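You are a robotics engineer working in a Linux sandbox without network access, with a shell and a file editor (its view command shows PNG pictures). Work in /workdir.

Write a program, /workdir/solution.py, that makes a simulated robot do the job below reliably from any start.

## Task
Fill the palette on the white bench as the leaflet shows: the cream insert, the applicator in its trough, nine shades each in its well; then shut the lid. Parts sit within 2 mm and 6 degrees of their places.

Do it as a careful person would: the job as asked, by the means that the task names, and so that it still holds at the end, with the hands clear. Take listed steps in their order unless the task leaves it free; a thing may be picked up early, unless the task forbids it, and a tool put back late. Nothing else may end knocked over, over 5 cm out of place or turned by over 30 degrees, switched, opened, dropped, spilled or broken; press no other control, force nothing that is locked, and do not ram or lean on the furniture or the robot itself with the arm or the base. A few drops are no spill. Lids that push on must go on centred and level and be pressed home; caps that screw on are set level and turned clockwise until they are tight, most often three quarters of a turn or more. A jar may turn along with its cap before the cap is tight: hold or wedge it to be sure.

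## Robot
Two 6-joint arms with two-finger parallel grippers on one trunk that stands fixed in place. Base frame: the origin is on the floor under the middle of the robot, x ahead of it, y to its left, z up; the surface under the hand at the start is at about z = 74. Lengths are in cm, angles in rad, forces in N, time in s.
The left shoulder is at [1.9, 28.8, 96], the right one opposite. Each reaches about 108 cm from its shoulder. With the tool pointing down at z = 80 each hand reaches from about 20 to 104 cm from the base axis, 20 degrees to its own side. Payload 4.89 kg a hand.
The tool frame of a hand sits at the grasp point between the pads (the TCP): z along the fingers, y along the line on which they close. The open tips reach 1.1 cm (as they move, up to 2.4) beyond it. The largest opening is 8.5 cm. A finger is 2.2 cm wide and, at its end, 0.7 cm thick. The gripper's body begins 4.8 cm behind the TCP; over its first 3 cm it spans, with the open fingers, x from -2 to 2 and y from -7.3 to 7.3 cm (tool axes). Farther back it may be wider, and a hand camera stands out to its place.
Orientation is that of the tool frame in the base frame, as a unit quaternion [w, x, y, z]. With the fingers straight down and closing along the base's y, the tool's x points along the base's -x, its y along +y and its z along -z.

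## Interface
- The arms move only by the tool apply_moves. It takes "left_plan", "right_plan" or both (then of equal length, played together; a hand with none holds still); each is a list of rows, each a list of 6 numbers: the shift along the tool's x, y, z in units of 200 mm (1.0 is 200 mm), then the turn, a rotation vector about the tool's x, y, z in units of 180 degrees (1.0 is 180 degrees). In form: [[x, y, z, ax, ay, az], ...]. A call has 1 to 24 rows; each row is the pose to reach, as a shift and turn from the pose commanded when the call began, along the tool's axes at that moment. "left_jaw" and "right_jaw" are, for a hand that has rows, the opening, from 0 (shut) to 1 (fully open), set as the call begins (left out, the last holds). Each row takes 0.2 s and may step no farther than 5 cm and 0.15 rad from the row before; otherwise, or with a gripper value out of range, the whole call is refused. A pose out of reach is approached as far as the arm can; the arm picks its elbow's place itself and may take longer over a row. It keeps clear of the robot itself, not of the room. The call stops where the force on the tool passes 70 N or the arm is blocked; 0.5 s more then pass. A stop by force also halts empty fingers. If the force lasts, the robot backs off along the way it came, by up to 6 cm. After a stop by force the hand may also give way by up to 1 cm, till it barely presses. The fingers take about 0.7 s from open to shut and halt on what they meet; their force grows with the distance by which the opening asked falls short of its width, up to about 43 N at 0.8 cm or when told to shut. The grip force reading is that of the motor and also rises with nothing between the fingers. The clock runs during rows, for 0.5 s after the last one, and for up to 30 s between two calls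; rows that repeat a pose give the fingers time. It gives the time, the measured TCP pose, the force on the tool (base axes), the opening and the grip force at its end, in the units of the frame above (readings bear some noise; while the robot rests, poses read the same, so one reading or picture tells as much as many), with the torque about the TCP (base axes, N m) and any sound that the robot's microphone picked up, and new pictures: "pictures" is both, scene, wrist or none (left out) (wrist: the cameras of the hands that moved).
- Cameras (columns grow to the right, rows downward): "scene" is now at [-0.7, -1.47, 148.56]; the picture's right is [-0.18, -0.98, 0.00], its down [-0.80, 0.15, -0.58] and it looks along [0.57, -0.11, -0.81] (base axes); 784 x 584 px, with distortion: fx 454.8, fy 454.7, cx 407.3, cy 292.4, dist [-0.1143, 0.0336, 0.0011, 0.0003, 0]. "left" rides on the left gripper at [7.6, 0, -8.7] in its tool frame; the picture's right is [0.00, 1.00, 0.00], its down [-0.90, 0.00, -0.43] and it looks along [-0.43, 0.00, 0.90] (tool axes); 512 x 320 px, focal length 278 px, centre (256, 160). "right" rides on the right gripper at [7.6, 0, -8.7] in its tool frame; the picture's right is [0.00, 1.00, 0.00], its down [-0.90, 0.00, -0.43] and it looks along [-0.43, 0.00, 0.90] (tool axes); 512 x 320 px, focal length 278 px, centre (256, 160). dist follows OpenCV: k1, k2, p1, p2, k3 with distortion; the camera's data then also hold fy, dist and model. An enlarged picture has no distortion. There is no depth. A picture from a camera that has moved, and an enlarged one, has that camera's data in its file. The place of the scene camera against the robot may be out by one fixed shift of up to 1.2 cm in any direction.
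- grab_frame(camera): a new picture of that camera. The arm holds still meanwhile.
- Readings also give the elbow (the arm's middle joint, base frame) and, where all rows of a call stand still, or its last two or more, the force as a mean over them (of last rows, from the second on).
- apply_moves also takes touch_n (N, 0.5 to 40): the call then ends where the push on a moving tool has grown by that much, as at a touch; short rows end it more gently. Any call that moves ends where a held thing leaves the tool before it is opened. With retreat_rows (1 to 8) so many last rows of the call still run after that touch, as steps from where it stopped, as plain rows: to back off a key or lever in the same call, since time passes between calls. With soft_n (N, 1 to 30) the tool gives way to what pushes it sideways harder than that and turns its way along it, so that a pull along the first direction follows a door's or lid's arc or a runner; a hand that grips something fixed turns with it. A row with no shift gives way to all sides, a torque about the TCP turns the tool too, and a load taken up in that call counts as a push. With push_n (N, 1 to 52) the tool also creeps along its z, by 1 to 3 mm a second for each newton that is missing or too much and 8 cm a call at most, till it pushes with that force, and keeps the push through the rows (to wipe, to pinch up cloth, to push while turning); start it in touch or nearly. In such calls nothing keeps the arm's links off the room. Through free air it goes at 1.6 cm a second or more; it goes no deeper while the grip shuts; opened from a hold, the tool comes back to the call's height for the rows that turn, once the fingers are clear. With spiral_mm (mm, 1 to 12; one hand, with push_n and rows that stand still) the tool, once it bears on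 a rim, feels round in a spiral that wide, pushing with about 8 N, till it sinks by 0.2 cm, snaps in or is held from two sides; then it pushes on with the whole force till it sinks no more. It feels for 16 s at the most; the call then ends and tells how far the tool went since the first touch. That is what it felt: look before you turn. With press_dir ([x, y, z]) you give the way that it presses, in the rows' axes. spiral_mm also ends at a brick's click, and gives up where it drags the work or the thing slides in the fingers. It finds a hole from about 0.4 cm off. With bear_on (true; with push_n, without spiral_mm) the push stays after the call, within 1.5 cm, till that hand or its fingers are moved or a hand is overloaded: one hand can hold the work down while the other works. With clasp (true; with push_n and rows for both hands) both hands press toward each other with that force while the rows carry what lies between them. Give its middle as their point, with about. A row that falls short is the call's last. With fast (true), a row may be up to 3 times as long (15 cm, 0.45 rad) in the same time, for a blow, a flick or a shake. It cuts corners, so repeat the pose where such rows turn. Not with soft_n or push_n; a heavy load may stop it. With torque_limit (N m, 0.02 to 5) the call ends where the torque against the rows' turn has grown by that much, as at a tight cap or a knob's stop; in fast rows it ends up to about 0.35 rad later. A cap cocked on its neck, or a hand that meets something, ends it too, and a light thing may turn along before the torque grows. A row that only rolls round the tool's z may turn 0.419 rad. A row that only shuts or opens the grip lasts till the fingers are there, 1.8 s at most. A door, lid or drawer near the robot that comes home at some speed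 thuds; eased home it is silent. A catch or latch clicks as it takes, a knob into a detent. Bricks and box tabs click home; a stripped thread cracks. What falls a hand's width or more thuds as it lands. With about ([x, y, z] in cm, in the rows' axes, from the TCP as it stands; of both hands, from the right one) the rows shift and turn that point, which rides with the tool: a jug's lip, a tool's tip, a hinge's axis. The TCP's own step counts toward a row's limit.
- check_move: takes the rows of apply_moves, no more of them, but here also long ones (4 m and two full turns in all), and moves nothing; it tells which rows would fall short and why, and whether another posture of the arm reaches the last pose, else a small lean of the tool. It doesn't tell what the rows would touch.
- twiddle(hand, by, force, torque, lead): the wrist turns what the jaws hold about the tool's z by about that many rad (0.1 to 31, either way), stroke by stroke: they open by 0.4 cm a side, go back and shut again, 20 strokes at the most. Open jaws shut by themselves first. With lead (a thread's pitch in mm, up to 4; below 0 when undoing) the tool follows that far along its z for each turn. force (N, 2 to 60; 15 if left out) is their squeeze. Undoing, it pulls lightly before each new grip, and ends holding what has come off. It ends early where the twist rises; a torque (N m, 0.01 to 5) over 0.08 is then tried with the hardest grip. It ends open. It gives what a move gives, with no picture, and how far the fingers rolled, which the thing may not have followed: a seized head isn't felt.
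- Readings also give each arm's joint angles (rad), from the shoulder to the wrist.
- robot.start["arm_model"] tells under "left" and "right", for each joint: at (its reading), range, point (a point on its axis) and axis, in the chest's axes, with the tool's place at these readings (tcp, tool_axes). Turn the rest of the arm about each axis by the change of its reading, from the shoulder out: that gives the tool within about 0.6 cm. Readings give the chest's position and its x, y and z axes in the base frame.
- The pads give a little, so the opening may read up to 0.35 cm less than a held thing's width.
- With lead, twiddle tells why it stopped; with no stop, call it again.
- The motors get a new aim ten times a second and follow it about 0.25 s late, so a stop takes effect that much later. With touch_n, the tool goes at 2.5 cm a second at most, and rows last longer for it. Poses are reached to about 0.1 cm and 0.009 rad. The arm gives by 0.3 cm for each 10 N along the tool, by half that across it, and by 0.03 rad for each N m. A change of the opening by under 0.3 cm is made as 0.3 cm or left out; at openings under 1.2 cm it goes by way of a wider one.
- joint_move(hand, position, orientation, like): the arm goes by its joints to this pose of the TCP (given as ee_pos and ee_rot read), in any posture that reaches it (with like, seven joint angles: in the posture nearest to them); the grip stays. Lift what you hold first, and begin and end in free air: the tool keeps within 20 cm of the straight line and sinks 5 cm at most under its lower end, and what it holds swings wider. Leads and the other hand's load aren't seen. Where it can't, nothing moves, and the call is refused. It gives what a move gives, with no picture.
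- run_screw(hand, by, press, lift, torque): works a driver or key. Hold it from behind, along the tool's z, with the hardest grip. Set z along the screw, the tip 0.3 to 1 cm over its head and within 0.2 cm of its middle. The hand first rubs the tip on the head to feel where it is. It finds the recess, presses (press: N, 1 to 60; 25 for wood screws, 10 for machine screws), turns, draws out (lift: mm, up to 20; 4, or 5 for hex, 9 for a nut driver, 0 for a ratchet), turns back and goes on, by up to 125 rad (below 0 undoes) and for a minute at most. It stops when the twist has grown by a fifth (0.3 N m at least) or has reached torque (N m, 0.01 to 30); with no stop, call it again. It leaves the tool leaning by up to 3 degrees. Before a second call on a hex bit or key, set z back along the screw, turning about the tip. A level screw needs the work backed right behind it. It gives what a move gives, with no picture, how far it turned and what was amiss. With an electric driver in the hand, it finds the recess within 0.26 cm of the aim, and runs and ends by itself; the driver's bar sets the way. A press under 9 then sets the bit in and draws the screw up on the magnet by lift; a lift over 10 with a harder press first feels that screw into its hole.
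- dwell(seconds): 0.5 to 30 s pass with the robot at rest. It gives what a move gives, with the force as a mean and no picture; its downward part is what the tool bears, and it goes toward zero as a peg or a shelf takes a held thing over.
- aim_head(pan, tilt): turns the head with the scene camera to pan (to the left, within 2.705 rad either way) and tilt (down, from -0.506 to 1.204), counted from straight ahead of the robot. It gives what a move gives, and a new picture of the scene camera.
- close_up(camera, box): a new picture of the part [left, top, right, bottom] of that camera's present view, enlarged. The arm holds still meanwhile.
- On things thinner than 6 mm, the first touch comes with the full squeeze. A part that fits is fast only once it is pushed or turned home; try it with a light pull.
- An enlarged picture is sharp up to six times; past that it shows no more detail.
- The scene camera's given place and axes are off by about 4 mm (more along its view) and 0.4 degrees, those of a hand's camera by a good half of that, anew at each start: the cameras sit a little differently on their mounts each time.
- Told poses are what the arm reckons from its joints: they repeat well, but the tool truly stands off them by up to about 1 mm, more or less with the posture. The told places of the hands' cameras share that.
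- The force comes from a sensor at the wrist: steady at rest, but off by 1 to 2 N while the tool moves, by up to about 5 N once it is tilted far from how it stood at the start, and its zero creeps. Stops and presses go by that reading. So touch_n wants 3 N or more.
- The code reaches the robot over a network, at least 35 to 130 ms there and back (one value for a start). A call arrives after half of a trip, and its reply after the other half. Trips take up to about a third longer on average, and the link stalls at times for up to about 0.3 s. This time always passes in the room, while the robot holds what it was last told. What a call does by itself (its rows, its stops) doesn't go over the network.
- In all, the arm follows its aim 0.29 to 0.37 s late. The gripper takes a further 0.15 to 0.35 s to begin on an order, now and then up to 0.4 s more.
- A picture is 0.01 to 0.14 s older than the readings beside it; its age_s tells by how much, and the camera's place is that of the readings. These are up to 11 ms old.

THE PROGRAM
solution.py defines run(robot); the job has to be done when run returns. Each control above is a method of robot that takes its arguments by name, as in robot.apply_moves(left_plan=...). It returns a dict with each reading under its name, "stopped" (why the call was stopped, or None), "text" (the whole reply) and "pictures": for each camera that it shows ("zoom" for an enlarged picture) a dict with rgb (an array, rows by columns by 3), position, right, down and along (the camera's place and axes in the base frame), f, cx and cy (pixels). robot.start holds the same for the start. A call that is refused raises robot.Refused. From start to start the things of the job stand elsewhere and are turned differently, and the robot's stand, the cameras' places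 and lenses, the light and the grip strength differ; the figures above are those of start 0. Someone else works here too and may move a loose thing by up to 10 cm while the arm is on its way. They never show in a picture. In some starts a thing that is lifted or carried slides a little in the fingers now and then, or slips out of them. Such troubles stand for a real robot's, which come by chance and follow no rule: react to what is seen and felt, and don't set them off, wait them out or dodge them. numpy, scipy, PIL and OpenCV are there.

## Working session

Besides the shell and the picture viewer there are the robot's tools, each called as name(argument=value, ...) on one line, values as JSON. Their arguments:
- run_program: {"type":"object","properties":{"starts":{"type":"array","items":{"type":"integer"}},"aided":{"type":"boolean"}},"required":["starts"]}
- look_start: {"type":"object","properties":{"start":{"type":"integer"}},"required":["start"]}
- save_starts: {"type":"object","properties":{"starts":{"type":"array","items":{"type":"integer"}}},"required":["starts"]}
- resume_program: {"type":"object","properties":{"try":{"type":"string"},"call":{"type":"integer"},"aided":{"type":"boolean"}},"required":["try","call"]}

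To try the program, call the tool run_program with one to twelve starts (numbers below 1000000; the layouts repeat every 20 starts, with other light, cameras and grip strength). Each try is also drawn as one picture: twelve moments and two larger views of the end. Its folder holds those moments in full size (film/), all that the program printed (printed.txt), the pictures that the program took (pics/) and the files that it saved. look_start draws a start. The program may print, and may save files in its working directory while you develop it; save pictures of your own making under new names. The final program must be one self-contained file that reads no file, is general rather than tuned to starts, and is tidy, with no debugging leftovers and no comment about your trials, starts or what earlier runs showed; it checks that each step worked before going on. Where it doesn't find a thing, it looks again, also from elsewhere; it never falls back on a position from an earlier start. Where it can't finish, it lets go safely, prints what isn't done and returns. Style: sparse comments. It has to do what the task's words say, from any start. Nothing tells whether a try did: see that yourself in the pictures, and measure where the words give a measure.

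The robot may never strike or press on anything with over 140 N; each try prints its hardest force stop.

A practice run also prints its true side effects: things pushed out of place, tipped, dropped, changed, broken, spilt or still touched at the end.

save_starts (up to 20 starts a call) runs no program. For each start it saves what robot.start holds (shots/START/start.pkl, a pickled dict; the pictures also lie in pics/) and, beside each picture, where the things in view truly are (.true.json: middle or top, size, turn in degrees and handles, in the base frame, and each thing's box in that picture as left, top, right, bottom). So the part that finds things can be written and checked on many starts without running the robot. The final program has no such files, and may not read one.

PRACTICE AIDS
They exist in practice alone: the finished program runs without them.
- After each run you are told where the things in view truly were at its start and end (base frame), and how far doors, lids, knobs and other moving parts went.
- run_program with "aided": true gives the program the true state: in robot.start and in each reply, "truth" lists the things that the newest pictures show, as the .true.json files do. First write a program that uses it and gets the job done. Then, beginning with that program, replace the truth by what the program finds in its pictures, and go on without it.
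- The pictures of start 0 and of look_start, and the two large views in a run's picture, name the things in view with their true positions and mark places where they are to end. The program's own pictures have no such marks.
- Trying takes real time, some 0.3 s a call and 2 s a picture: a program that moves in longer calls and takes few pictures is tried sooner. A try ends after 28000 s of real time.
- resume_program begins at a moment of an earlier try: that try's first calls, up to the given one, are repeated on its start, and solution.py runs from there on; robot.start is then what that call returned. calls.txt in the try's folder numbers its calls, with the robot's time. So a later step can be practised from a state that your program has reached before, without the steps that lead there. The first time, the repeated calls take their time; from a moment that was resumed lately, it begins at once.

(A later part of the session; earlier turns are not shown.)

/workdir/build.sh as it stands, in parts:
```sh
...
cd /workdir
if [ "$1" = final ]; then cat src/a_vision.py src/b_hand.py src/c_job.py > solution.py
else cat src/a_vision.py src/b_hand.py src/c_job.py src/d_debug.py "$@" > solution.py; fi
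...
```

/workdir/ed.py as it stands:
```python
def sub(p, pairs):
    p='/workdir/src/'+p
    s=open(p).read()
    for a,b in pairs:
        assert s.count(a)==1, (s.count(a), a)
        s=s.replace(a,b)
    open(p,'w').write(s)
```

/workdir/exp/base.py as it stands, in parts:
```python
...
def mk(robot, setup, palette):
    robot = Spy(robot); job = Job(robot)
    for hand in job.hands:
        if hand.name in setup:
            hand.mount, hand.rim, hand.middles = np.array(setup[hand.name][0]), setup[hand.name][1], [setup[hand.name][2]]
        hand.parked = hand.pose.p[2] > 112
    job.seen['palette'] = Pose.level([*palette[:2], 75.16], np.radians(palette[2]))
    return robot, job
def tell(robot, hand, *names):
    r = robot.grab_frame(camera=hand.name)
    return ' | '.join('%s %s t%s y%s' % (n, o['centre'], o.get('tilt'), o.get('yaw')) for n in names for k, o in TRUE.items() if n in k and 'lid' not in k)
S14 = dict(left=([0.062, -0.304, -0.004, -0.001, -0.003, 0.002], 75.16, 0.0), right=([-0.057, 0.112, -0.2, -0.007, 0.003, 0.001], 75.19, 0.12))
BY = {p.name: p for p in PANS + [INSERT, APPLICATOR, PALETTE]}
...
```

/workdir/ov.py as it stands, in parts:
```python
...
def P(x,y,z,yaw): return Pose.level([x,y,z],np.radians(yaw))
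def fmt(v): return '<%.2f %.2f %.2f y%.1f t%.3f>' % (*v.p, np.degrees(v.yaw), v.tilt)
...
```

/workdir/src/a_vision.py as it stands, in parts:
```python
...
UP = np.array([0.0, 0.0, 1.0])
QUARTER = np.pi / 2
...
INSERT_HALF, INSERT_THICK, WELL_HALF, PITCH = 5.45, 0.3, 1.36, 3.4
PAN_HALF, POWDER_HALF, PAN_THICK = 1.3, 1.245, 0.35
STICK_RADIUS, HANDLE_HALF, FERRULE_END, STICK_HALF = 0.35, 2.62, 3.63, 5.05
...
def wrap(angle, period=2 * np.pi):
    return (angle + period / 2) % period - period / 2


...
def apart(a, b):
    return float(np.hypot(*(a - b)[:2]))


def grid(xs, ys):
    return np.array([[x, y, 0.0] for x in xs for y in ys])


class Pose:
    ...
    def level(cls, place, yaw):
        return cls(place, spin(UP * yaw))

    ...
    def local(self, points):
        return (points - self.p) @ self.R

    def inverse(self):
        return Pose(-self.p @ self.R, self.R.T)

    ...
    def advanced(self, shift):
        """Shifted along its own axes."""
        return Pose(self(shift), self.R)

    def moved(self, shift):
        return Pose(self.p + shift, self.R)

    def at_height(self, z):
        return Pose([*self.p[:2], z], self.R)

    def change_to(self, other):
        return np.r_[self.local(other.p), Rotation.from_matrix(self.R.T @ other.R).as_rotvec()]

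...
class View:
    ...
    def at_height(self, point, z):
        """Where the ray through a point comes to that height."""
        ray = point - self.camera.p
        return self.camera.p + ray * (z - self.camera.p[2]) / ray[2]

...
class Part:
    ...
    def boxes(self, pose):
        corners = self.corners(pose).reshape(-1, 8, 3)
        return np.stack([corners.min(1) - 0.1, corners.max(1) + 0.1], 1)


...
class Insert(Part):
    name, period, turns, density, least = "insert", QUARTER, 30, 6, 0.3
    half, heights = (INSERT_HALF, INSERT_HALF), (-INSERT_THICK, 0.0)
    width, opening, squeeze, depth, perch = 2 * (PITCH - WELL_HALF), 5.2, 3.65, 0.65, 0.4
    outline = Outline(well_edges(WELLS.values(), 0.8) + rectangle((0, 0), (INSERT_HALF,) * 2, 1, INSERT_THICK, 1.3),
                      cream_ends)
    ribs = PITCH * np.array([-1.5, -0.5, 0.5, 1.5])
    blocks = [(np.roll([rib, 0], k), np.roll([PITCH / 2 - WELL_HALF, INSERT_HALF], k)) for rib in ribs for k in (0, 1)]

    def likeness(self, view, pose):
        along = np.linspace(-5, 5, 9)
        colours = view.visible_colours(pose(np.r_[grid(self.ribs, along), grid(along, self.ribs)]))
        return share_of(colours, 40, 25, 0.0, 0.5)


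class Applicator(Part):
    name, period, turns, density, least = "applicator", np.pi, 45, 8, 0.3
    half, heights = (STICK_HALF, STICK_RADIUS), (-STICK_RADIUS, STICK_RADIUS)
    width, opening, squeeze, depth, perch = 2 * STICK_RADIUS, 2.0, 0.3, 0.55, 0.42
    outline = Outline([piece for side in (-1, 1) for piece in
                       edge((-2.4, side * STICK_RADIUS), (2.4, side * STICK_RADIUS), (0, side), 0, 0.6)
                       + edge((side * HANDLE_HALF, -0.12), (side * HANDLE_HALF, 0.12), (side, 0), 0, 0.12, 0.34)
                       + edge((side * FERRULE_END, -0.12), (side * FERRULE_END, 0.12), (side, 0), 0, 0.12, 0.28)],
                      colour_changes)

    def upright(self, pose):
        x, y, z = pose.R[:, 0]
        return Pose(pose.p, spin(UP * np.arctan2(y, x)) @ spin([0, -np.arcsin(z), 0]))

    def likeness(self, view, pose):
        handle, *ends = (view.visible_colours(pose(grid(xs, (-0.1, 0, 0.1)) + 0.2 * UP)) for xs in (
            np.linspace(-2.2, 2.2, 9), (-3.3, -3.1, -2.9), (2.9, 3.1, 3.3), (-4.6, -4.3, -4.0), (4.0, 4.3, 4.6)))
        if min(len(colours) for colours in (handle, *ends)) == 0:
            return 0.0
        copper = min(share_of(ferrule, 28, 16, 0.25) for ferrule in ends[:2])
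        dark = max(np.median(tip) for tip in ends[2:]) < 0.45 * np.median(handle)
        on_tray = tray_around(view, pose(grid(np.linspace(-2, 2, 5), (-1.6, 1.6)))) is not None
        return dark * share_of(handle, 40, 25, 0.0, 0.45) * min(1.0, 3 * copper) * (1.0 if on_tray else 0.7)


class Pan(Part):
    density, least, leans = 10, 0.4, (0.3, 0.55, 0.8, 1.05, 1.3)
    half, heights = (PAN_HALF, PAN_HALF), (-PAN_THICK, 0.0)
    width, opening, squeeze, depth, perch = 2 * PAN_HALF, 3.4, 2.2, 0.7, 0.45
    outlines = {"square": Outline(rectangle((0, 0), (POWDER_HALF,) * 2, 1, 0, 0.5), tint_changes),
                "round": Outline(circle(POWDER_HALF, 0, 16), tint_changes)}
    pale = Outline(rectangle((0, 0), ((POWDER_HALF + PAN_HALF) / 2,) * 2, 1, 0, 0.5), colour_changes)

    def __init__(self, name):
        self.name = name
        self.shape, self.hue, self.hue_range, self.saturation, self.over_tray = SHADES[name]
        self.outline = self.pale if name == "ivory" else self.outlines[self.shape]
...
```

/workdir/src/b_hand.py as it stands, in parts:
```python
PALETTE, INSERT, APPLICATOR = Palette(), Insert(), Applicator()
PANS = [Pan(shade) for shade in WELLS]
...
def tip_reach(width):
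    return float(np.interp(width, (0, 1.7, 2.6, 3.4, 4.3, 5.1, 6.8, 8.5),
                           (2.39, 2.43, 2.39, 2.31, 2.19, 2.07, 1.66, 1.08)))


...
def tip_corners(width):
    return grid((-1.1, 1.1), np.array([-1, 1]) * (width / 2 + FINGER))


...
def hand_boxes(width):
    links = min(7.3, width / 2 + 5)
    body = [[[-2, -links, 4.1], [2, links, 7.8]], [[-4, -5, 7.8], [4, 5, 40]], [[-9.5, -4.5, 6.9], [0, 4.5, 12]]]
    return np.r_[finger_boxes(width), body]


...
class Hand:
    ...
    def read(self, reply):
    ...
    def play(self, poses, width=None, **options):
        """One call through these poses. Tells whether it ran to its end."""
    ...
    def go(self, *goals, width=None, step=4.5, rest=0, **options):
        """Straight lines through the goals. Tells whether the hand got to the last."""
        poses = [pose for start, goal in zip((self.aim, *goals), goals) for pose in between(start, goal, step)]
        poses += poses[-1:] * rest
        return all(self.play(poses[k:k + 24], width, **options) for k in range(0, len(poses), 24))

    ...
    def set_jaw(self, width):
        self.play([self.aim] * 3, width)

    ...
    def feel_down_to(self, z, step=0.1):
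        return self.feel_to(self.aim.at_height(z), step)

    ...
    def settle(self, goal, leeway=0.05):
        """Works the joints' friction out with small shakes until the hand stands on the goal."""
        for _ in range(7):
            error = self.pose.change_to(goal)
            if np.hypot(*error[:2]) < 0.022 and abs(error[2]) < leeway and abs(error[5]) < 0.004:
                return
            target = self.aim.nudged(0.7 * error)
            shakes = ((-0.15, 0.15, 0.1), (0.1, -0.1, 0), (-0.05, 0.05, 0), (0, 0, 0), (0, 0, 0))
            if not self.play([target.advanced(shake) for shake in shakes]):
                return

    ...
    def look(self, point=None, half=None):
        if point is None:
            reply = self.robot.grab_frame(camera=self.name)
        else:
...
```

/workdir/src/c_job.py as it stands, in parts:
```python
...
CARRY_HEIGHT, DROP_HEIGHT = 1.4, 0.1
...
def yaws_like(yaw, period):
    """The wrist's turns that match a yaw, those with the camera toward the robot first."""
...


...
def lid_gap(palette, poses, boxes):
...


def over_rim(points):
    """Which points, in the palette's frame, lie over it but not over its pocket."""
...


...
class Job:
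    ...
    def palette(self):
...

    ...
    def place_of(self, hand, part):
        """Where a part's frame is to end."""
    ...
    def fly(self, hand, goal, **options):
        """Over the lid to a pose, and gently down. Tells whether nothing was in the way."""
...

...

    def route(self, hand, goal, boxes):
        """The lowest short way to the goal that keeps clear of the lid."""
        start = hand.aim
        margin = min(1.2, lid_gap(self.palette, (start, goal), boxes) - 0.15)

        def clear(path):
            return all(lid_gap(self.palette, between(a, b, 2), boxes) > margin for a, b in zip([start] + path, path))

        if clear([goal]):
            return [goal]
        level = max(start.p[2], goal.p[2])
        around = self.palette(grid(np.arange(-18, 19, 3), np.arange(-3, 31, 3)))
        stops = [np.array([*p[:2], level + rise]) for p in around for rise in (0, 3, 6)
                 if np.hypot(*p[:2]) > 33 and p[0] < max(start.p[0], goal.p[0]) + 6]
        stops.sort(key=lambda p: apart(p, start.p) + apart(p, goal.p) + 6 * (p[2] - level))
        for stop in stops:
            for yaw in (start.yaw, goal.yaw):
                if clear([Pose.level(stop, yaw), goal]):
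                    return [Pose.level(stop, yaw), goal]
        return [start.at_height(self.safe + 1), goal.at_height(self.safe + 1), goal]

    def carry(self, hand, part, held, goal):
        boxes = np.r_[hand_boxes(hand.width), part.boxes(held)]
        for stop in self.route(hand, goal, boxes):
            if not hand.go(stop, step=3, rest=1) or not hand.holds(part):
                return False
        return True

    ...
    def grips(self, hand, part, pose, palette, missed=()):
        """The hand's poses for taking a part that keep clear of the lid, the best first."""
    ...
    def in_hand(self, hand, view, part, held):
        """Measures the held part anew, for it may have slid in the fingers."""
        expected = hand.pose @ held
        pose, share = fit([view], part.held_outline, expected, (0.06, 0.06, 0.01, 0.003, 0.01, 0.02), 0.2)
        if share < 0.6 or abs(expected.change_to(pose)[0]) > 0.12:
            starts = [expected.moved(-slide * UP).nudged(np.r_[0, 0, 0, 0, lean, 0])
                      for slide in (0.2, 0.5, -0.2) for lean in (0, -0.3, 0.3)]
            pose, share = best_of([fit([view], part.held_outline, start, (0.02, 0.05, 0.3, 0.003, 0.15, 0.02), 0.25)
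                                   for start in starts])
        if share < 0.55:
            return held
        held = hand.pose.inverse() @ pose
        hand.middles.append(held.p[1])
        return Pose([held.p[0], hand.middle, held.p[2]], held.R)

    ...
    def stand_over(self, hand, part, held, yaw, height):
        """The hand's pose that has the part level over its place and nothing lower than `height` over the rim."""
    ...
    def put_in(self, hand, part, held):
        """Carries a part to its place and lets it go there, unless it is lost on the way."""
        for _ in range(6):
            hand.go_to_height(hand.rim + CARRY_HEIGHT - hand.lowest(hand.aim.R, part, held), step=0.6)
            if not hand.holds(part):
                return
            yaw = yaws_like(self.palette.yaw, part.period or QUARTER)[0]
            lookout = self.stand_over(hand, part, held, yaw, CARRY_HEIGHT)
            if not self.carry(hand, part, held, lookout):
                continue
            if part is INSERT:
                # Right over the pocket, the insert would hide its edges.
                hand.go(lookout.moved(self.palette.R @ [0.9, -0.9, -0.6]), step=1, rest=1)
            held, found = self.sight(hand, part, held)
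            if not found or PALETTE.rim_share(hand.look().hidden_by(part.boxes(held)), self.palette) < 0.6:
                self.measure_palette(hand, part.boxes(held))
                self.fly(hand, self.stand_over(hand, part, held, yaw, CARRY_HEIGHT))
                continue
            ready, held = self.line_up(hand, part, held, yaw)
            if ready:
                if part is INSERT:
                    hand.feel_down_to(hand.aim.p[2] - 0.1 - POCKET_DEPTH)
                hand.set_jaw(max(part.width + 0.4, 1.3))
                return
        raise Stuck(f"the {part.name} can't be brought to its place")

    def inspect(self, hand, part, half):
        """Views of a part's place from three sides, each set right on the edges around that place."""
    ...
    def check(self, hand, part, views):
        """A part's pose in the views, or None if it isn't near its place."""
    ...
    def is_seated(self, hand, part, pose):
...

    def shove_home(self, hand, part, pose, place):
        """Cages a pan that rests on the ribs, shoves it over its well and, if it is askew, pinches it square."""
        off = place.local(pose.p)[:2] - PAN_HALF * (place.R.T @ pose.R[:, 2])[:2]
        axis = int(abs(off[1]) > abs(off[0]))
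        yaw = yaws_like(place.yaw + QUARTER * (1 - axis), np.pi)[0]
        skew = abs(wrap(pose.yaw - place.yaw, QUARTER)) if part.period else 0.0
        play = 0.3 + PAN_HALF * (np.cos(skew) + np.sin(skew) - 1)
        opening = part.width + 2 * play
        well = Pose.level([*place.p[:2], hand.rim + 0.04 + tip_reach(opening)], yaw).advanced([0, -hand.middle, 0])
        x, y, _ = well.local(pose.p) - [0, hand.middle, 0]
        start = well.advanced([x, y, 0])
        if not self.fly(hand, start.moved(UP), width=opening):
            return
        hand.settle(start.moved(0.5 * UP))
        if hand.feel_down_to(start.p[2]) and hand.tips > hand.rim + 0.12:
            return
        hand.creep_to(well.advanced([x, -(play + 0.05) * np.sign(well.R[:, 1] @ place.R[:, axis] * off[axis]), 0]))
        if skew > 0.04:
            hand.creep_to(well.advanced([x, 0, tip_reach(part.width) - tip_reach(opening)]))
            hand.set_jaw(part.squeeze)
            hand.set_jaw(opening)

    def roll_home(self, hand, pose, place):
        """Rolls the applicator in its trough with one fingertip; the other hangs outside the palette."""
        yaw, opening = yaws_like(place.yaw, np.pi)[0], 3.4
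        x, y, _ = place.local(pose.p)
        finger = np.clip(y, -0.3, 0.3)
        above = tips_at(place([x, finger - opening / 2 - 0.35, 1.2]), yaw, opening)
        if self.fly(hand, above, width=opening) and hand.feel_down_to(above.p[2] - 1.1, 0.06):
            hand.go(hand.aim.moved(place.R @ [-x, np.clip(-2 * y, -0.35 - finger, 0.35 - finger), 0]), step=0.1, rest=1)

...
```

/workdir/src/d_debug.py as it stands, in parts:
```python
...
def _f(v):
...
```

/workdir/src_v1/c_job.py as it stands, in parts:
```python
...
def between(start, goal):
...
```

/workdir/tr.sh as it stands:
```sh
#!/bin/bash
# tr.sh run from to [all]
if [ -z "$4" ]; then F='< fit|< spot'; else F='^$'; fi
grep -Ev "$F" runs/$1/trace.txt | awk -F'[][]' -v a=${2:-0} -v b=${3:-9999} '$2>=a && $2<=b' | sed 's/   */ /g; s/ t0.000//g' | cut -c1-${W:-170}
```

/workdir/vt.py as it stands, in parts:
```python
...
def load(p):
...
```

```bash
cd /workdir && cat truth.py | head -30; cat > rt.py <<'E'
from ov import *
import json, time
class H:
    def __init__(s,name): s.name=name; s.rim=75.18; s.middle=0; s.width=2.6; s.side=1 if name=='left' else -1
    lowest=Hand.lowest
def layout(n):
    T={}
    for f in glob.glob(f'shots/{n}/pics/*.true.json'):
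        d=json.load(open(f)); d=d if isinstance(d,list) else d.get('things',d.get('truth'))
        for o in d: T[o['name']]=o
    return T
if __name__=='__main__':
  tot=[0,0,0]
  for n in range(20):
    T=layout(n); job=Job.__new__(Job); job.seen={}
    def tr(k):
        for name,o in T.items():
            if k in name and 'lid' not in name: return o
    o=tr('papaya palette'); job.seen['palette']=P(*o['centre'][:2],75.18,o['yaw'])
    parts=[p for p in [INSERT,APPLICATOR]+PANS if tr(p.name)]
    for p in parts: o=tr(p.name); job.seen[p.name]=P(*o['centre'][:2],75.62,o['yaw']+(90 if p is APPLICATOR else 0))
    out=[]
    for p in parts:
        pose=job.seen[p.name]; hand=H('left' if pose.p[1]>job.palette.p[1]+2 else 'right'); hand.width=p.width
        g=job.grips(hand,p,pose,job.palette)
        if not g:
            away=-job.palette.R[:,1]; d=next(d for d in np.arange(.5,9,.5) if job.grips(hand,p,pose,job.palette.moved(away*d)))
            job.seen['palette']=job.palette.moved(away*(d+.3)); g=job.grips(hand,p,pose,job.palette); out.append('D%.1f'%d)
        held=g[0].inverse()@pose; held=Pose.level(held.p,0)
        hand.aim=g[0].at_height(hand.rim+CARRY_HEIGHT-hand.lowest(g[0].R,p,held))
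        goal=job.stand_over(hand,p,held,yaws_like(job.palette.yaw,p.period or QUARTER)[0],CARRY_HEIGHT)
        t=time.time(); r=job.route(hand,goal,np.r_[hand_boxes(hand.width),p.boxes(held)]); t=time.time()-t
        top=max(s.p[2] for s in r)-goal.p[2]; L=sum(apart(a.p,b.p) for a,b in zip([hand.aim]+r,r))
        tot[0 if top<1 else 1 if top<8 else 2]+=1
        if len(r)>1: out.append('%s:%d/z%.0f/L%.0f/%.1fs'%(p.name[:3],len(r),top,L,t))
    print(n,fmt(job.palette),' '.join(out))
  print(tot)
E
python3 rt.py
```

```text
import json, numpy as np
def things(s):
    t=[]
    for c in ('scene','left','right'): t+=json.load(open(f'shots/{s%20}/pics/000_{c}.true.json'))['things']
    return {o['name']:o for o in t}
0 <48.00 -8.30 75.18 y-127.0 t0.000> ins:2/z0/L44/0.6s pea:2/z0/L27/0.1s lem:2/z0/L16/0.0s ber:2/z0/L22/0.0s
1 <42.26 -6.71 75.18 y-174.0 t0.000> ins:3/z11/L28/2.9s pea:3/z11/L22/1.1s D2.0 lem:3/z11/L17/1.0s mar:2/z3/L44/0.7s ber:2/z6/L49/1.2s
2 <70.00 -5.70 75.18 y-154.0 t0.000> ins:3/z11/L26/1.9s pea:2/z0/L29/0.1s lem:2/z0/L21/0.0s mar:2/z0/L35/0.1s ber:2/z0/L25/0.1s
3 <50.03 -1.97 75.18 y-12.0 t0.000> app:2/z0/L58/0.9s ivo:2/z0/L36/0.2s D1.0 pin:3/z11/L23/1.3s cor:2/z6/L39/1.0s lil:2/z0/L44/0.3s coc:2/z3/L42/0.7s
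4 <47.70 -8.70 75.18 y-90.0 t0.000> ins:2/z0/L31/0.2s
5 <65.70 -13.00 75.18 y71.0 t0.000> ivo:2/z0/L42/0.2s lem:2/z0/L25/0.0s pin:2/z0/L28/0.1s cor:2/z0/L34/0.1s lil:2/z0/L40/0.0s coc:2/z0/L28/0.1s
6 <50.50 -3.10 75.18 y-86.0 t0.000> ins:2/z0/L30/0.0s
7 <58.00 -12.70 75.18 y60.0 t0.000> ivo:2/z3/L42/0.8s pin:2/z0/L30/0.1s cor:2/z0/L35/0.1s lil:2/z0/L42/0.0s coc:2/z0/L30/0.1s
8 <67.50 3.20 75.18 y-116.0 t0.000> ins:2/z0/L33/0.3s pea:2/z0/L27/0.0s
9 <51.96 -13.32 75.18 y-13.0 t0.000> app:2/z0/L52/0.6s ivo:2/z0/L33/0.2s D3.0 pin:2/z0/L36/0.2s cor:2/z0/L33/0.2s lil:2/z0/L42/0.3s coc:2/z0/L29/0.1s
10 <59.50 4.80 75.18 y111.0 t0.000> ins:2/z0/L33/0.1s pea:2/z0/L33/0.1s lem:2/z0/L33/0.2s mar:2/z0/L44/0.1s
11 <67.80 -15.30 75.18 y143.0 t0.000> ins:3/z11/L26/3.5s pea:3/z11/L24/1.7s lem:3/z11/L21/2.0s mar:2/z3/L53/1.2s ber:2/z6/L43/1.7s
12 <46.10 -6.20 75.18 y85.0 t0.000> ivo:2/z0/L35/0.1s lem:2/z0/L30/0.0s cor:2/z0/L26/0.0s
13 <44.20 3.30 75.18 y17.0 t0.000> app:2/z0/L39/0.2s ivo:3/z11/L31/1.0s pin:3/z11/L24/1.4s cor:3/z11/L27/1.0s lil:2/z3/L43/0.7s coc:2/z0/L37/0.3s
14 <37.88 -9.91 75.18 y-160.0 t0.000> ins:3/z11/L30/2.6s pea:3/z11/L24/1.0s D1.5 lem:2/z3/L29/0.4s mar:2/z0/L36/0.2s ber:2/z3/L43/0.6s
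15 <56.70 -2.50 75.18 y-62.0 t0.000> app:2/z0/L37/0.1s ivo:2/z0/L33/0.0s
16 <52.60 2.50 75.18 y-166.0 t0.000> ins:3/z11/L30/2.6s pea:2/z0/L39/0.3s lem:2/z0/L25/0.1s mar:2/z0/L40/0.2s ber:2/z0/L34/0.2s
17 <63.60 1.00 75.18 y-173.0 t0.000> ins:3/z11/L30/3.0s pea:3/z11/L26/1.2s lem:2/z6/L26/0.9s mar:2/z0/L40/0.3s ber:2/z6/L43/1.1s
18 <63.80 -13.10 75.18 y-46.0 t0.000> app:2/z0/L36/0.1s ivo:2/z0/L32/0.0s
19 <48.60 -9.80 75.18 y8.0 t0.000> app:2/z6/L44/1.6s ivo:2/z0/L59/0.6s pin:3/z11/L27/1.0s cor:3/z11/L33/1.3s lil:3/z11/L44/1.4s coc:3/z11/L31/1.3s
[187, 13, 20]
```

```bash
cd /workdir && python3 - <<'E'
from ed import sub
s=open('src/c_job.py').read()
a=s.index('    def route('); b=s.index('    def carry(')
s=s[:a]+'''    def route(self, hand, goal, boxes):
        """The shortest low way to the goal that keeps clear of the lid, else the way over it."""
        start = hand.aim
        margin = min(1.2, lid_gap(self.palette, (start, goal), boxes) - 0.15)

        def clear(a, b):
            return lid_gap(self.palette, between(a, b, 1.5), boxes) > margin

        def length(way):
            return sum(apart(a.p, b.p) + abs(a.yaw - b.yaw) for a, b in itertools.pairwise([start, *way, goal]))

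        if clear(start, goal):
            return [goal]
        farthest = max(start.p[0], goal.p[0], self.palette.p[0] + 5) + 6
        stops = [Pose.level([x, y, max(start.p[2], goal.p[2])], yaw) for yaw in (start.yaw, goal.yaw)
                 for x, y, _ in self.palette(grid((-16, -13, -10.5, 0, 10.5, 13, 16), np.arange(2, 31, 3.5)))
                 if np.hypot(x, y) > 33 and x < farthest]
        ways = itertools.product([a for a in stops if clear(start, a)], [b for b in stops if clear(b, goal)])
        over = start.at_height(self.safe + 1), goal.at_height(self.safe + 1)
        return [*next((way for way in sorted(ways, key=length)[:400] if clear(*way)), over), goal]

'''+s[b:]
open('src/c_job.py','w').write(s)
E
python3 rt.py
```

```text
0 <48.00 -8.30 75.18 y-127.0 t0.000> ins:3/z11/L28/0.6s pea:3/z0/L27/0.2s lem:3/z0/L16/0.2s ber:3/z0/L23/0.2s
1 <42.26 -6.71 75.18 y-174.0 t0.000> ins:3/z11/L28/0.9s pea:3/z0/L44/0.4s D2.0 lem:3/z0/L31/0.2s mar:3/z0/L40/0.3s ber:3/z0/L46/0.4s
2 <70.00 -5.70 75.18 y-154.0 t0.000> ins:3/z11/L26/0.5s pea:3/z0/L29/0.3s lem:3/z0/L21/0.2s mar:3/z0/L34/0.3s ber:3/z0/L24/0.3s
3 <50.03 -1.97 75.18 y-12.0 t0.000> app:3/z0/L45/0.7s ivo:3/z0/L35/0.3s D1.0 pin:3/z0/L37/0.3s cor:3/z0/L38/0.4s lil:3/z0/L42/0.4s coc:3/z0/L38/0.4s
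4 <47.70 -8.70 75.18 y-90.0 t0.000> ins:3/z11/L28/0.6s
5 <65.70 -13.00 75.18 y71.0 t0.000> ivo:3/z0/L42/0.7s lem:3/z0/L25/0.6s pin:3/z0/L27/0.6s cor:3/z0/L33/0.6s lil:3/z0/L40/0.7s coc:3/z0/L29/0.6s
6 <50.50 -3.10 75.18 y-86.0 t0.000> ins:3/z11/L30/0.3s
7 <58.00 -12.70 75.18 y60.0 t0.000> ivo:3/z0/L45/0.6s pin:3/z0/L30/0.5s cor:3/z0/L36/0.6s lil:3/z0/L43/0.6s coc:3/z0/L31/0.5s
8 <67.50 3.20 75.18 y-116.0 t0.000> ins:3/z11/L28/0.4s pea:3/z0/L27/0.2s
9 <51.96 -13.32 75.18 y-13.0 t0.000> app:3/z0/L50/0.7s ivo:3/z0/L32/0.3s D3.0 pin:3/z0/L32/0.3s cor:3/z0/L35/0.5s lil:3/z0/L39/0.3s coc:3/z0/L30/0.4s
10 <59.50 4.80 75.18 y111.0 t0.000> ins:3/z11/L32/1.1s pea:3/z0/L32/0.5s lem:3/z0/L33/0.5s mar:3/z0/L44/0.6s
11 <67.80 -15.30 75.18 y143.0 t0.000> ins:3/z11/L26/1.0s pea:3/z0/L34/0.5s lem:3/z0/L35/0.6s mar:3/z0/L48/0.8s ber:3/z0/L42/0.7s
12 <46.10 -6.20 75.18 y85.0 t0.000> ivo:3/z0/L35/0.3s lem:3/z0/L30/0.3s cor:3/z0/L26/0.3s
13 <44.20 3.30 75.18 y17.0 t0.000> app:3/z0/L39/0.5s ivo:3/z0/L44/0.6s pin:3/z0/L34/0.4s cor:3/z0/L38/0.4s lil:3/z0/L44/0.6s coc:3/z0/L37/0.4s
14 <37.88 -9.91 75.18 y-160.0 t0.000> ins:3/z11/L30/0.8s pea:3/z0/L36/0.3s D1.5 lem:3/z0/L23/0.2s mar:3/z0/L36/0.3s ber:3/z0/L38/0.3s
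15 <56.70 -2.50 75.18 y-62.0 t0.000> app:3/z0/L38/0.5s ivo:3/z0/L33/0.2s
16 <52.60 2.50 75.18 y-166.0 t0.000> ins:3/z11/L30/0.7s pea:3/z0/L35/0.5s lem:3/z0/L25/0.2s mar:3/z0/L39/0.3s ber:3/z0/L31/0.3s
17 <63.60 1.00 75.18 y-173.0 t0.000> ins:3/z11/L30/0.8s pea:3/z0/L39/0.4s lem:3/z0/L24/0.3s mar:3/z0/L39/0.3s ber:3/z0/L39/0.3s
18 <63.80 -13.10 75.18 y-46.0 t0.000> app:3/z0/L36/0.2s ivo:3/z0/L32/0.2s
19 <48.60 -9.80 75.18 y8.0 t0.000> app:3/z0/L46/0.7s ivo:3/z0/L44/0.4s pin:3/z0/L42/0.4s cor:3/z0/L43/0.5s lil:3/z0/L51/0.6s coc:3/z0/L44/0.5s
[209, 0, 11]
```

```bash
cd /workdir && python3 - <<'E'
from ed import sub
sub('c_job.py',[("grid((-16, -13, -10.5, 0, 10.5, 13, 16), np.arange(2, 31, 3.5))","grid((-16, -13, -10.5, 0, 10.5, 13, 16), np.arange(-2, 31, 3.5))")])
E
python3 rt.py | grep -oE "^[0-9]+ |ins:\S+|^\[.*" | tr '\n' ' '
```

```text
0  ins:3/z0/L38/0.9s 1  ins:3/z0/L40/1.0s 2  ins:3/z0/L37/0.6s 3  4  ins:3/z0/L30/0.7s 5  6  ins:3/z0/L30/0.4s 7  8  ins:3/z0/L32/0.5s 9  10  ins:3/z0/L33/1.1s 11  ins:3/z0/L33/1.2s 12  13  14  ins:3/z11/L30/1.9s 15  16  ins:3/z0/L51/1.1s 17  ins:3/z0/L44/1.1s 18  19  [219, 0, 1] 
```

```bash
cd /workdir && W=170 ./tr.sh 021_start17 520 600 | grep -E "appl|go_over|locate|grip" | grep -v find_place | head -20; grep -E "make_room|touch_front|< measure_palette|BEFORE|END" runs/021_start17/trace.txt runs/021_start16/trace.txt | cut -c6-190 | sed 's/   */ /g'
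```

```text
[525] < measure applicator (V142 V143 V144) (<62.92 7.44 74.71 y-174.4>) (0.20 0.20 0.30 0.10 0.10 0.05) 0.20 0.01 -> (<62.76 7.37 74.87 y-169.3 t0.140> 0.52)
[525] < measure applicator (V142 V143 V144) () (0.30 0.30 0.60 0.20 0.20 0.10) 0.30 0.01 -> (None 0.00)
[525] < check right applicator (V142 V143 V144) -> <62.70 7.36 74.71 y-169.0>
[525] < is_seated right applicator <62.70 7.36 74.71 y-169.0> -> False
[531] < measure applicator (V145 V146 V147) (<62.92 7.42 74.71 y-174.5>) (0.20 0.20 0.30 0.10 0.10 0.05) 0.20 0.01 -> (<62.95 7.40 74.32 y-174.7 t0.005> 0.40)
[531] < measure applicator (V145 V146 V147) () (0.30 0.30 0.60 0.20 0.20 0.10) 0.30 0.01 -> (None 0.00)
[531] < check right applicator (V145 V146 V147) -> None
[543] < go_over -> None
[543] > fill applicator True
[544] > locate left applicator 0.11 True
[550] < measure applicator (V154 V155 V156) (<62.18 11.31 74.48 y0.0> <61.95 11.19 75.08 y0.0> <61.73 11.06 75.68 y0.0> <62.05 11.31 74.48 y0.0 t0.150> <61.83 11.19 75.08
[550] < locate -> (V154 V155 V156)
[553] < measure applicator (V154 V155 V156 V157) (<62.13 11.46 74.49 y1.0 t0.001>) -> (<62.12 11.45 74.47 y1.1 t0.010> 0.91)
[553] < on_perch left applicator V157 <62.12 11.45 74.47 y1.1 t0.010> -> <62.12 11.45 74.47 y1.1 t0.010>
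[557] < grip left applicator <62.12 11.45 74.47 y1.1 t0.010> <62.12 11.53 76.32 y1.1> 0.27 -> <-0.03 -0.07 -1.96 y0.0 t0.014>
[560] < in_hand left V158 applicator <-0.03 -0.07 -1.96 y0.0 t0.014> -> <-0.07 -0.07 -1.96 y0.1 t0.017>
[560] TRUE held applicator [ 0.071 0.084 -2.06 ] tilt 89 est <-0.07 -0.07 -1.96 y0.1 t0.017>
[573] < in_hand left V161 applicator <-0.07 -0.07 -1.96 y0.1 t0.017> -> <-0.06 -0.07 -1.96 y0.1 t0.016>
[573] TRUE held applicator [ 0.047 0.009 -2.11 ] tilt 90 est <-0.06 -0.07 -1.96 y0.1 t0.016>
[582] < in_hand left V163 applicator <-0.06 -0.07 -1.96 y0.1 t0.016> -> <-0.07 -0.07 -1.96 y0.1 t0.018>
021_start17/trace.txt:[19] < measure_palette right -> V10
021_start17/trace.txt:[22] < touch_front right 0.00 -> 75.21
021_start17/trace.txt:[82] < measure_palette left -> V29
021_start17/trace.txt:[85] < touch_front left 0.00 -> 75.18
021_start17/trace.txt:[199] > make_room right lemon <57.60 -21.80 75.40 y0.0 t0.000> 0
021_start17/trace.txt:[201] < measure_palette right -> V61
021_start17/trace.txt:[204] < touch_front right 0.00 -> 75.20
021_start17/trace.txt:[232] < measure_palette right -> V76
021_start17/trace.txt:[232] < make_room -> None
021_start17/trace.txt:[425] > make_room right berry <63.60 -21.60 75.40 y0.0 t0.000> 0
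021_start17/trace.txt:[427] < measure_palette right -> V122
021_start17/trace.txt:[430] < touch_front right 0.00 -> 75.87
021_start17/trace.txt:[436] < measure_palette right -> V123
021_start17/trace.txt:[436] < make_room -> None
021_start17/trace.txt:[630] BEFORE LID inse 0.11 appl 0.06 ivor 0.15 peac 0.13 lemo 0.15 pink 0.02 cora 0.05 mari 0.12 lila 0.07 berr 0.10 coco 0.14 pal [63.6, 1.7] -175.0
021_start17/trace.txt:[632] < measure_palette right -> V185
021_start17/trace.txt:[641] < touch_front right 2.00 -> None
021_start17/trace.txt:[649] END inse 0.11 appl 0.06 ivor 0.15 peac 0.18 lemo 0.15 pink 0.02 cora 0.05 mari 0.12 lila 0.15 berr 0.10 coco 0.09 pal [63.6, 1.7] -175.0
021_start16/trace.txt:[15] < measure_palette right -> V8
021_start16/trace.txt:[18] < touch_front right 0.00 -> 75.16
021_start16/trace.txt:[32] < measure_palette right -> V14
021_start16/trace.txt:[35] < touch_front right 0.00 -> 75.17
021_start16/trace.txt:[93] < measure_palette left -> V31
021_start16/trace.txt:[96] < touch_front left 0.00 -> 75.16
021_start16/trace.txt:[458] BEFORE LID inse 0.06 appl 0.11 ivor 0.06 peac 0.16 lemo 0.09 pink 0.14 cora 0.06 mari 0.14 lila 0.07 berr 0.13 coco 0.12 pal [58.5, 2.3] -178.0
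021_start16/trace.txt:[460] < measure_palette right -> V135
021_start16/trace.txt:[469] < touch_front right 2.00 -> None
021_start16/trace.txt:[477] END inse 0.15 appl 0.11 ivor 0.06 peac 0.16 lemo 0.09 pink 0.14 cora 0.06 mari 0.14 lila 0.07 berr 0.13 coco 0.12 pal [58.5, 2.4] -178.0
```

```bash
cd /workdir && python3 vw.py 021_start17 3 0.9 61 62 76 102 122 123; W=150 ./tr.sh 021_start17 199 215; W=150 ./tr.sh 021_start17 330 400 | grep -E "shove|jaw|creep|feel|check|in_hand"
```

```text
[199] < find_place right V58 peach -> <64.05 -3.41 75.08 y-173.3>
[199] < find_place right V59 peach -> <64.01 -3.40 75.08 y-173.2>
[199] < find_place right V60 peach -> <64.03 -3.37 75.09 y-173.2 t0.001>
[199] < measure peach (V58 V59 V60) (<64.03 -3.39 75.08 y-173.3>) (0.20 0.20 0.30 0.10 0.10 0.05) 0.20 0.01 -> (<64.01 -3.33 75.11 y-173.3 t0.003> 1.0
[199] < check right peach (V58 V59 V60) -> <64.01 -3.33 75.11 y-173.3 t0.003>
[199] < is_seated right peach <64.01 -3.33 75.11 y-173.3 t0.003> -> True
[199] < fill -> None
[199] > fill lemon False
[199] > make_room right lemon <57.60 -21.80 75.40 y0.0> 0
[201] < measure_palette right -> V61
[204] < feel_to right <62.82 6.71 76.70 y-83.3 t0.001> 0.10 -> True
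[204] < touch_front right 0.00 -> 75.20
[210] > search palette
[210] > survey (palette)
[215] > lies_there palette <63.29 2.57 75.40 y-172.0>
[330] < in_hand left V99 coral <0.01 -0.07 -1.66 y0.0 t0.018> -> <-0.02 -0.07 -1.66 y0.0 t0.021>
[331] jaw 3.00 -> 2.96 0.00 lift 0.00 <63.57 0.62 77.64 y6.5 t0.004>
[339] < check left coral (V100 V101 V102) -> <63.70 0.57 75.10 y-173.8 t0.011>
[347] < feel_to right <57.99 -35.95 77.35 y1.7> -> False
[348] jaw 2.20 -> 2.57 17.70 lift 0.70 <58.06 -35.99 77.38 y1.5 t0.003>
[352] < in_hand right V105 marigold <-0.07 0.02 -1.72 y-0.0 t0.003> -> <-0.10 0.02 -1.72 y-0.3 t0.002>
[356] < feel_to right <60.26 0.30 77.70 y6.3 t0.001> 0.15 -> False
[364] < in_hand right V107 marigold <-0.10 0.02 -1.72 y-0.3 t0.002> -> <-0.04 0.02 -1.72 y-0.1 t0.005>
[365] jaw 3.00 -> 2.96 0.10 lift 0.20 <60.35 0.32 77.68 y6.3>
[373] < check right marigold (V108 V109 V110) -> <60.30 0.17 75.26 y-173.5 t0.121>
[373] > shove_home right marigold <60.30 0.17 75.26 y-173.5 t0.121> <60.21 0.38 75.08 y-173.8>
[383] < feel_to right <60.31 0.16 77.58 y6.1 t0.002> 0.10 -> False
[388] < creep_to right <60.24 0.72 77.58 y6.2> -> None
[388] < shove_home -> None
[396] < check right marigold (V111 V112 V113) -> <60.14 0.32 75.12 y-174.7 t0.005>
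```

View /tmp/v.png

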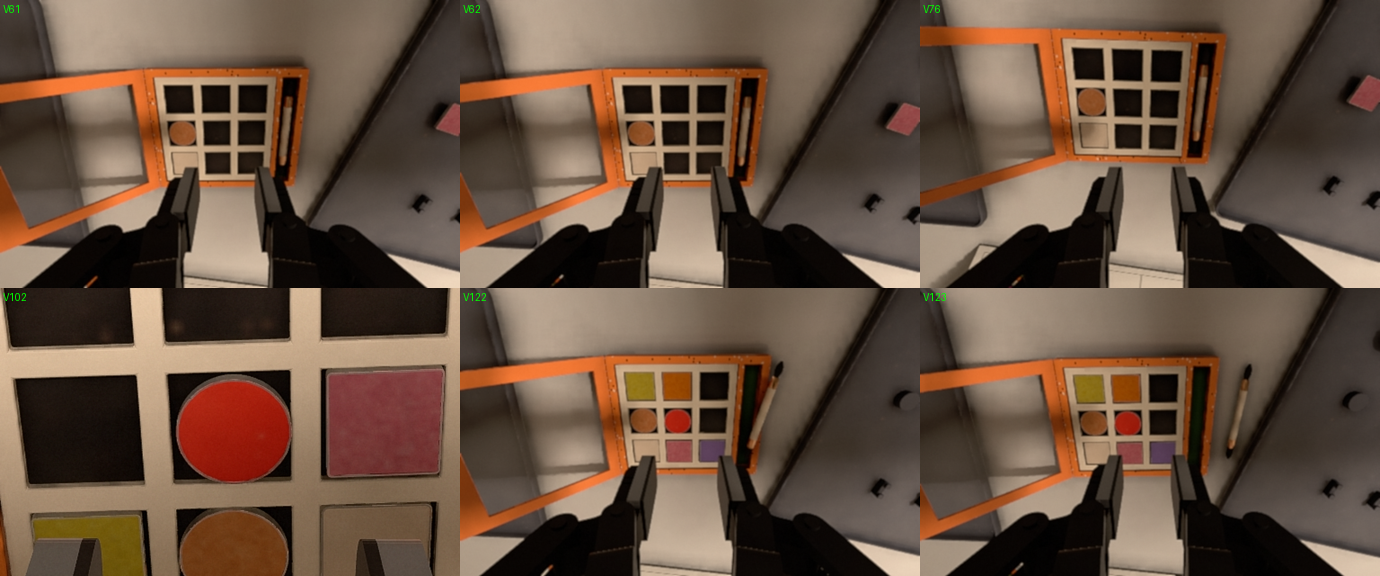

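```bash
cd /workdir && python3 - <<'E'
from ed import sub
s=open('src/c_job.py').read()
a=s.index('    def shove_home('); b=s.index('    def roll_home(')
s=s[:a]+'''    def shove_home(self, hand, part, pose, place):
        """Narrows the fingers over a well, which shoves a pan that rests on its ribs until it drops in."""
        off = place.local(pose.p)[:2] - PAN_HALF * (place.R.T @ pose.R[:, 2])[:2]
        yaw = yaws_like(place.yaw + QUARTER * (abs(off[0]) > abs(off[1])), np.pi)[0]
        well = Pose.level(place.p, yaw)
        x, y, _ = well.local(pose.p)
        skew = abs(wrap(pose.yaw - place.yaw, QUARTER)) if part.period else 0.0
        opening = 2 * (PAN_HALF * (np.cos(skew) + np.sin(skew)) + abs(y) + 0.3)
        well = well.advanced([x, -hand.middle, 0])
        height = 0.07 if over_rim(self.palette.local(well(tip_corners(opening)))).any() else -0.03
        goal = well.at_height(hand.rim + height + tip_reach(part.width))
        if self.fly(hand, goal.moved(UP), width=opening):
            hand.settle(goal.moved(0.5 * UP))
            if not hand.feel_down_to(goal.p[2] + 0.08):
                hand.settle(goal, 0.025)
                hand.set_jaw(part.loose)
                hand.set_jaw(opening)

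'''+s[b:]
open('src/c_job.py','w').write(s)
sub('a_vision.py',[
("width, opening, squeeze, depth, perch = 2 * (PITCH - WELL_HALF), 5.2, 3.65, 0.65, 0.4","width, opening, squeeze, loose, depth, perch = 2 * (PITCH - WELL_HALF), 5.2, 3.65, 4.5, 0.65, 0.4"),
("width, opening, squeeze, depth, perch = 2 * STICK_RADIUS, 2.0, 0.3, 0.55, 0.42","width, opening, squeeze, loose, depth, perch = 2 * STICK_RADIUS, 2.0, 0.3, 1.3, 0.55, 0.42"),
("width, opening, squeeze, depth, perch = 2 * PAN_HALF, 3.4, 2.2, 0.7, 0.45","width, opening, squeeze, loose, depth, perch = 2 * PAN_HALF, 3.4, 2.2, 2.68, 0.7, 0.45"),
])
sub('c_job.py',[("hand.set_jaw(max(part.width + 0.4, 1.3))","hand.set_jaw(part.loose)"),
("""        if share < 0.6 or abs(expected.change_to(pose)[0]) > 0.12:""","""        if share < 0.5 or abs(expected.change_to(pose)[0]) > 0.25:"""),
("""                                   for start in starts])
        if share < 0.55:
            return held
""","""                                   for start in starts])
            if share < 0.7:
                return held
"""),
("np.arange(-2, 31, 3.5))","np.arange(-2, 31, 3.5))"),
])
sub('b_hand.py',[("if not self.play([target.advanced(shake) for shake in shakes]):","if not self.go(*[target.advanced(shake) for shake in shakes]):")])
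E
cat > exp/e5.py <<'E'
def experiment(robot):
    robot, job = mk(robot, S14, (38.51, -11.56, -160.5))
    hand = job.hands[0]; part = BY['ivory']
    sj = hand.set_jaw
    def jaw(w):
        print('before', hand.pose.p, 'tips %.2f' % hand.tips, tell(robot, hand, 'ivory', 'papaya')); hand.look(hand.pose([0,0,-2.4]), 2.2)
        sj(w)
        print('jaw', hand.width, hand.grip, 'tips %.2f' % hand.tips, hand.force, tell(robot, hand, 'ivory', 'papaya'))
    hand.set_jaw = jaw
    for k in range(3):
        views = job.inspect(hand, part, 3.3); pose = job.check(hand, part, views); place = job.place_of(hand, part)
        print('check', _f(pose), _f(place), tell(robot, hand, 'applicator'))
        if job.is_seated(hand, part, pose): break
        job.shove_home(hand, part, pose, place)
E
./build.sh exp/base.py exp/e5.py
```

```text
1512 solution.py
```

resume_program(try="021_start14", call=142, aided=true)

```text
start 14: the program ran to its end; ended at 354 s after 67 calls; force stops 0; side effects: none; picture: runs/028_start14/film.png
truly, at the start (base frame, cm): papaya palette middle [38.5, -11.6, 74.6], turned -160.0 degrees; nine well insert middle [51.6, -39.6, 75.4], turned -93.0 degrees; square ivory matte pan middle [39.0, 24.7, 75.5], turned -91.0 degrees; round peach metallic pan middle [42.2, -39.2, 75.5], turned -93.0 degrees; square lemon shimmer pan middle [36.5, -32.1, 75.5], turned -93.0 degrees; square pink metallic pan middle [44.8, 11.0, 75.5], turned -91.0 degrees; round coral red matte pan middle [38.9, 17.9, 75.5], turned -91.0 degrees; square marigold satin pan middle [35.9, -45.7, 75.5], turned -93.0 degrees; square lilac matte pan middle [45.0, 24.6, 75.5], turned -91.0 degrees; round berry glitter pan middle [42.5, -32.4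, 75.5], turned -93.0 degrees; round cocoa satin pan middle [38.8, 11.1, 75.5], turned -91.0 degrees; sponge applicator middle [54.6, 17.6, 75.6], turned 179.0 degrees; leaflet middle [76.7, -17.0, 87.3], turned -83.0 degrees; papaya palette lid middle [42.9, -23.8, 79.7], turned to 140.0 degrees (shut 0.0, open 140.0); left eyeshadow tray middle [48.5, 17.7, 74.8], turned -91.0 degrees; square fern shimmer pan middle [44.9, 17.8, 75.5], turned -91.0 degrees
truly, at the end (base frame, cm): papaya palette middle [38.5, -11.6, 74.6], turned -160.0 degrees; nine well insert middle [38.9, -12.6, 74.9], turned -160.0 degrees; square ivory matte pan middle [43.2, -14.6, 74.9], turned -70.0 degrees; round peach metallic pan middle [42.2, -39.2, 75.5], turned -93.0 degrees; square lemon shimmer pan middle [36.5, -32.1, 75.5], turned -93.0 degrees; square pink metallic pan middle [44.8, 11.0, 75.5], turned -91.0 degrees; round coral red matte pan middle [38.9, 17.9, 75.5], turned -91.0 degrees; square marigold satin pan middle [35.9, -45.7, 75.5], turned -93.0 degrees; square lilac matte pan middle [45.0, 24.6, 75.5], turned -91.0 degrees; round berry glitter pan middle [42.5, -32.4, 75.5], turned -93.0 degrees; round cocoa satin pan middle [38.8, 11.1, 75.5], turned -91.0 degrees; sponge applicator middle [36.5, -6.3, 74.7], turned 110.0 degrees; papaya palette lid middle [42.9, -23.8, 79.7], turned to 140.0 degrees (shut 0.0, open 140.0); round cobalt metallic pan middle [36.2, -38.9, 75.5], turned -93.0 degrees; right eyeshadow tray middle [45.8, -39.4, 74.6], turned -93.0 degrees; square fern shimmer pan middle [44.9, 17.8, 75.5], turned -91.0 degrees
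truly, parts that move: papaya palette lid turns from 0 (shut) to 140 (open) degrees: 140 at the start, 140 to 140 on the way, 140 at the end
check <43.26 -14.84 75.19 y-161.2 t0.117> <43.19 -14.61 75.03 y-160.6 t0.000> applicator [36.5, -6.2, 74.7] t90 y110.0
before [ 43.17 -14.62  77.62] tips 75.35 ivory [43.3, -14.9, 75.1] t7 y-71.0 | papaya [38.5, -11.6, 74.6] t0 y-160.0
jaw 2.68 0.7 tips 75.34 [-0.1, 0.3, 1.9] ivory [43.3, -14.9, 75.1] t6 y-71.0 | papaya [38.5, -11.6, 74.6] t0 y-160.0
before [ 43.19 -14.63  77.72] tips 75.34 ivory [43.3, -14.9, 75.1] t6 y-71.0 | papaya [38.5, -11.6, 74.6] t0 y-160.0
jaw 3.68 0.1 tips 75.44 [-0.2, 0.4, -0.2] ivory [43.3, -14.9, 75.1] t7 y-71.0 | papaya [38.5, -11.6, 74.6] t0 y-160.0
check <43.25 -14.83 75.19 y-161.1 t0.119> <43.19 -14.62 75.03 y-160.6 t0.000> applicator [36.5, -6.2, 74.7] t90 y110.0
before [ 43.16 -14.61  77.6 ] tips 75.33 ivory [43.3, -14.9, 75.1] t7 y-71.0 | papaya [38.5, -11.6, 74.6] t0 y-160.0
jaw 2.68 0.1 tips 75.22 [-0.2, 0.2, -0.2] ivory [43.2, -14.6, 74.9] t0 y-70.0 | papaya [38.5, -11.6, 74.6] t0 y-160.0
before [ 43.16 -14.61  77.6 ] tips 75.22 ivory [43.2, -14.6, 74.9] t0 y-70.0 | papaya [38.5, -11.6, 74.6] t0 y-160.0
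jaw 3.68 0.0 tips 75.33 [-0.1, 0.7, -0.2] ivory [43.2, -14.6, 74.9] t0 y-70.0 | papaya [38.5, -11.6, 74.6] t0 y-160.0
check <43.19 -14.60 74.96 y-160.7 t0.102> <43.17 -14.60 75.03 y-160.5 t0.000> applicator [36.5, -6.3, 74.7] t90 y110.0
```

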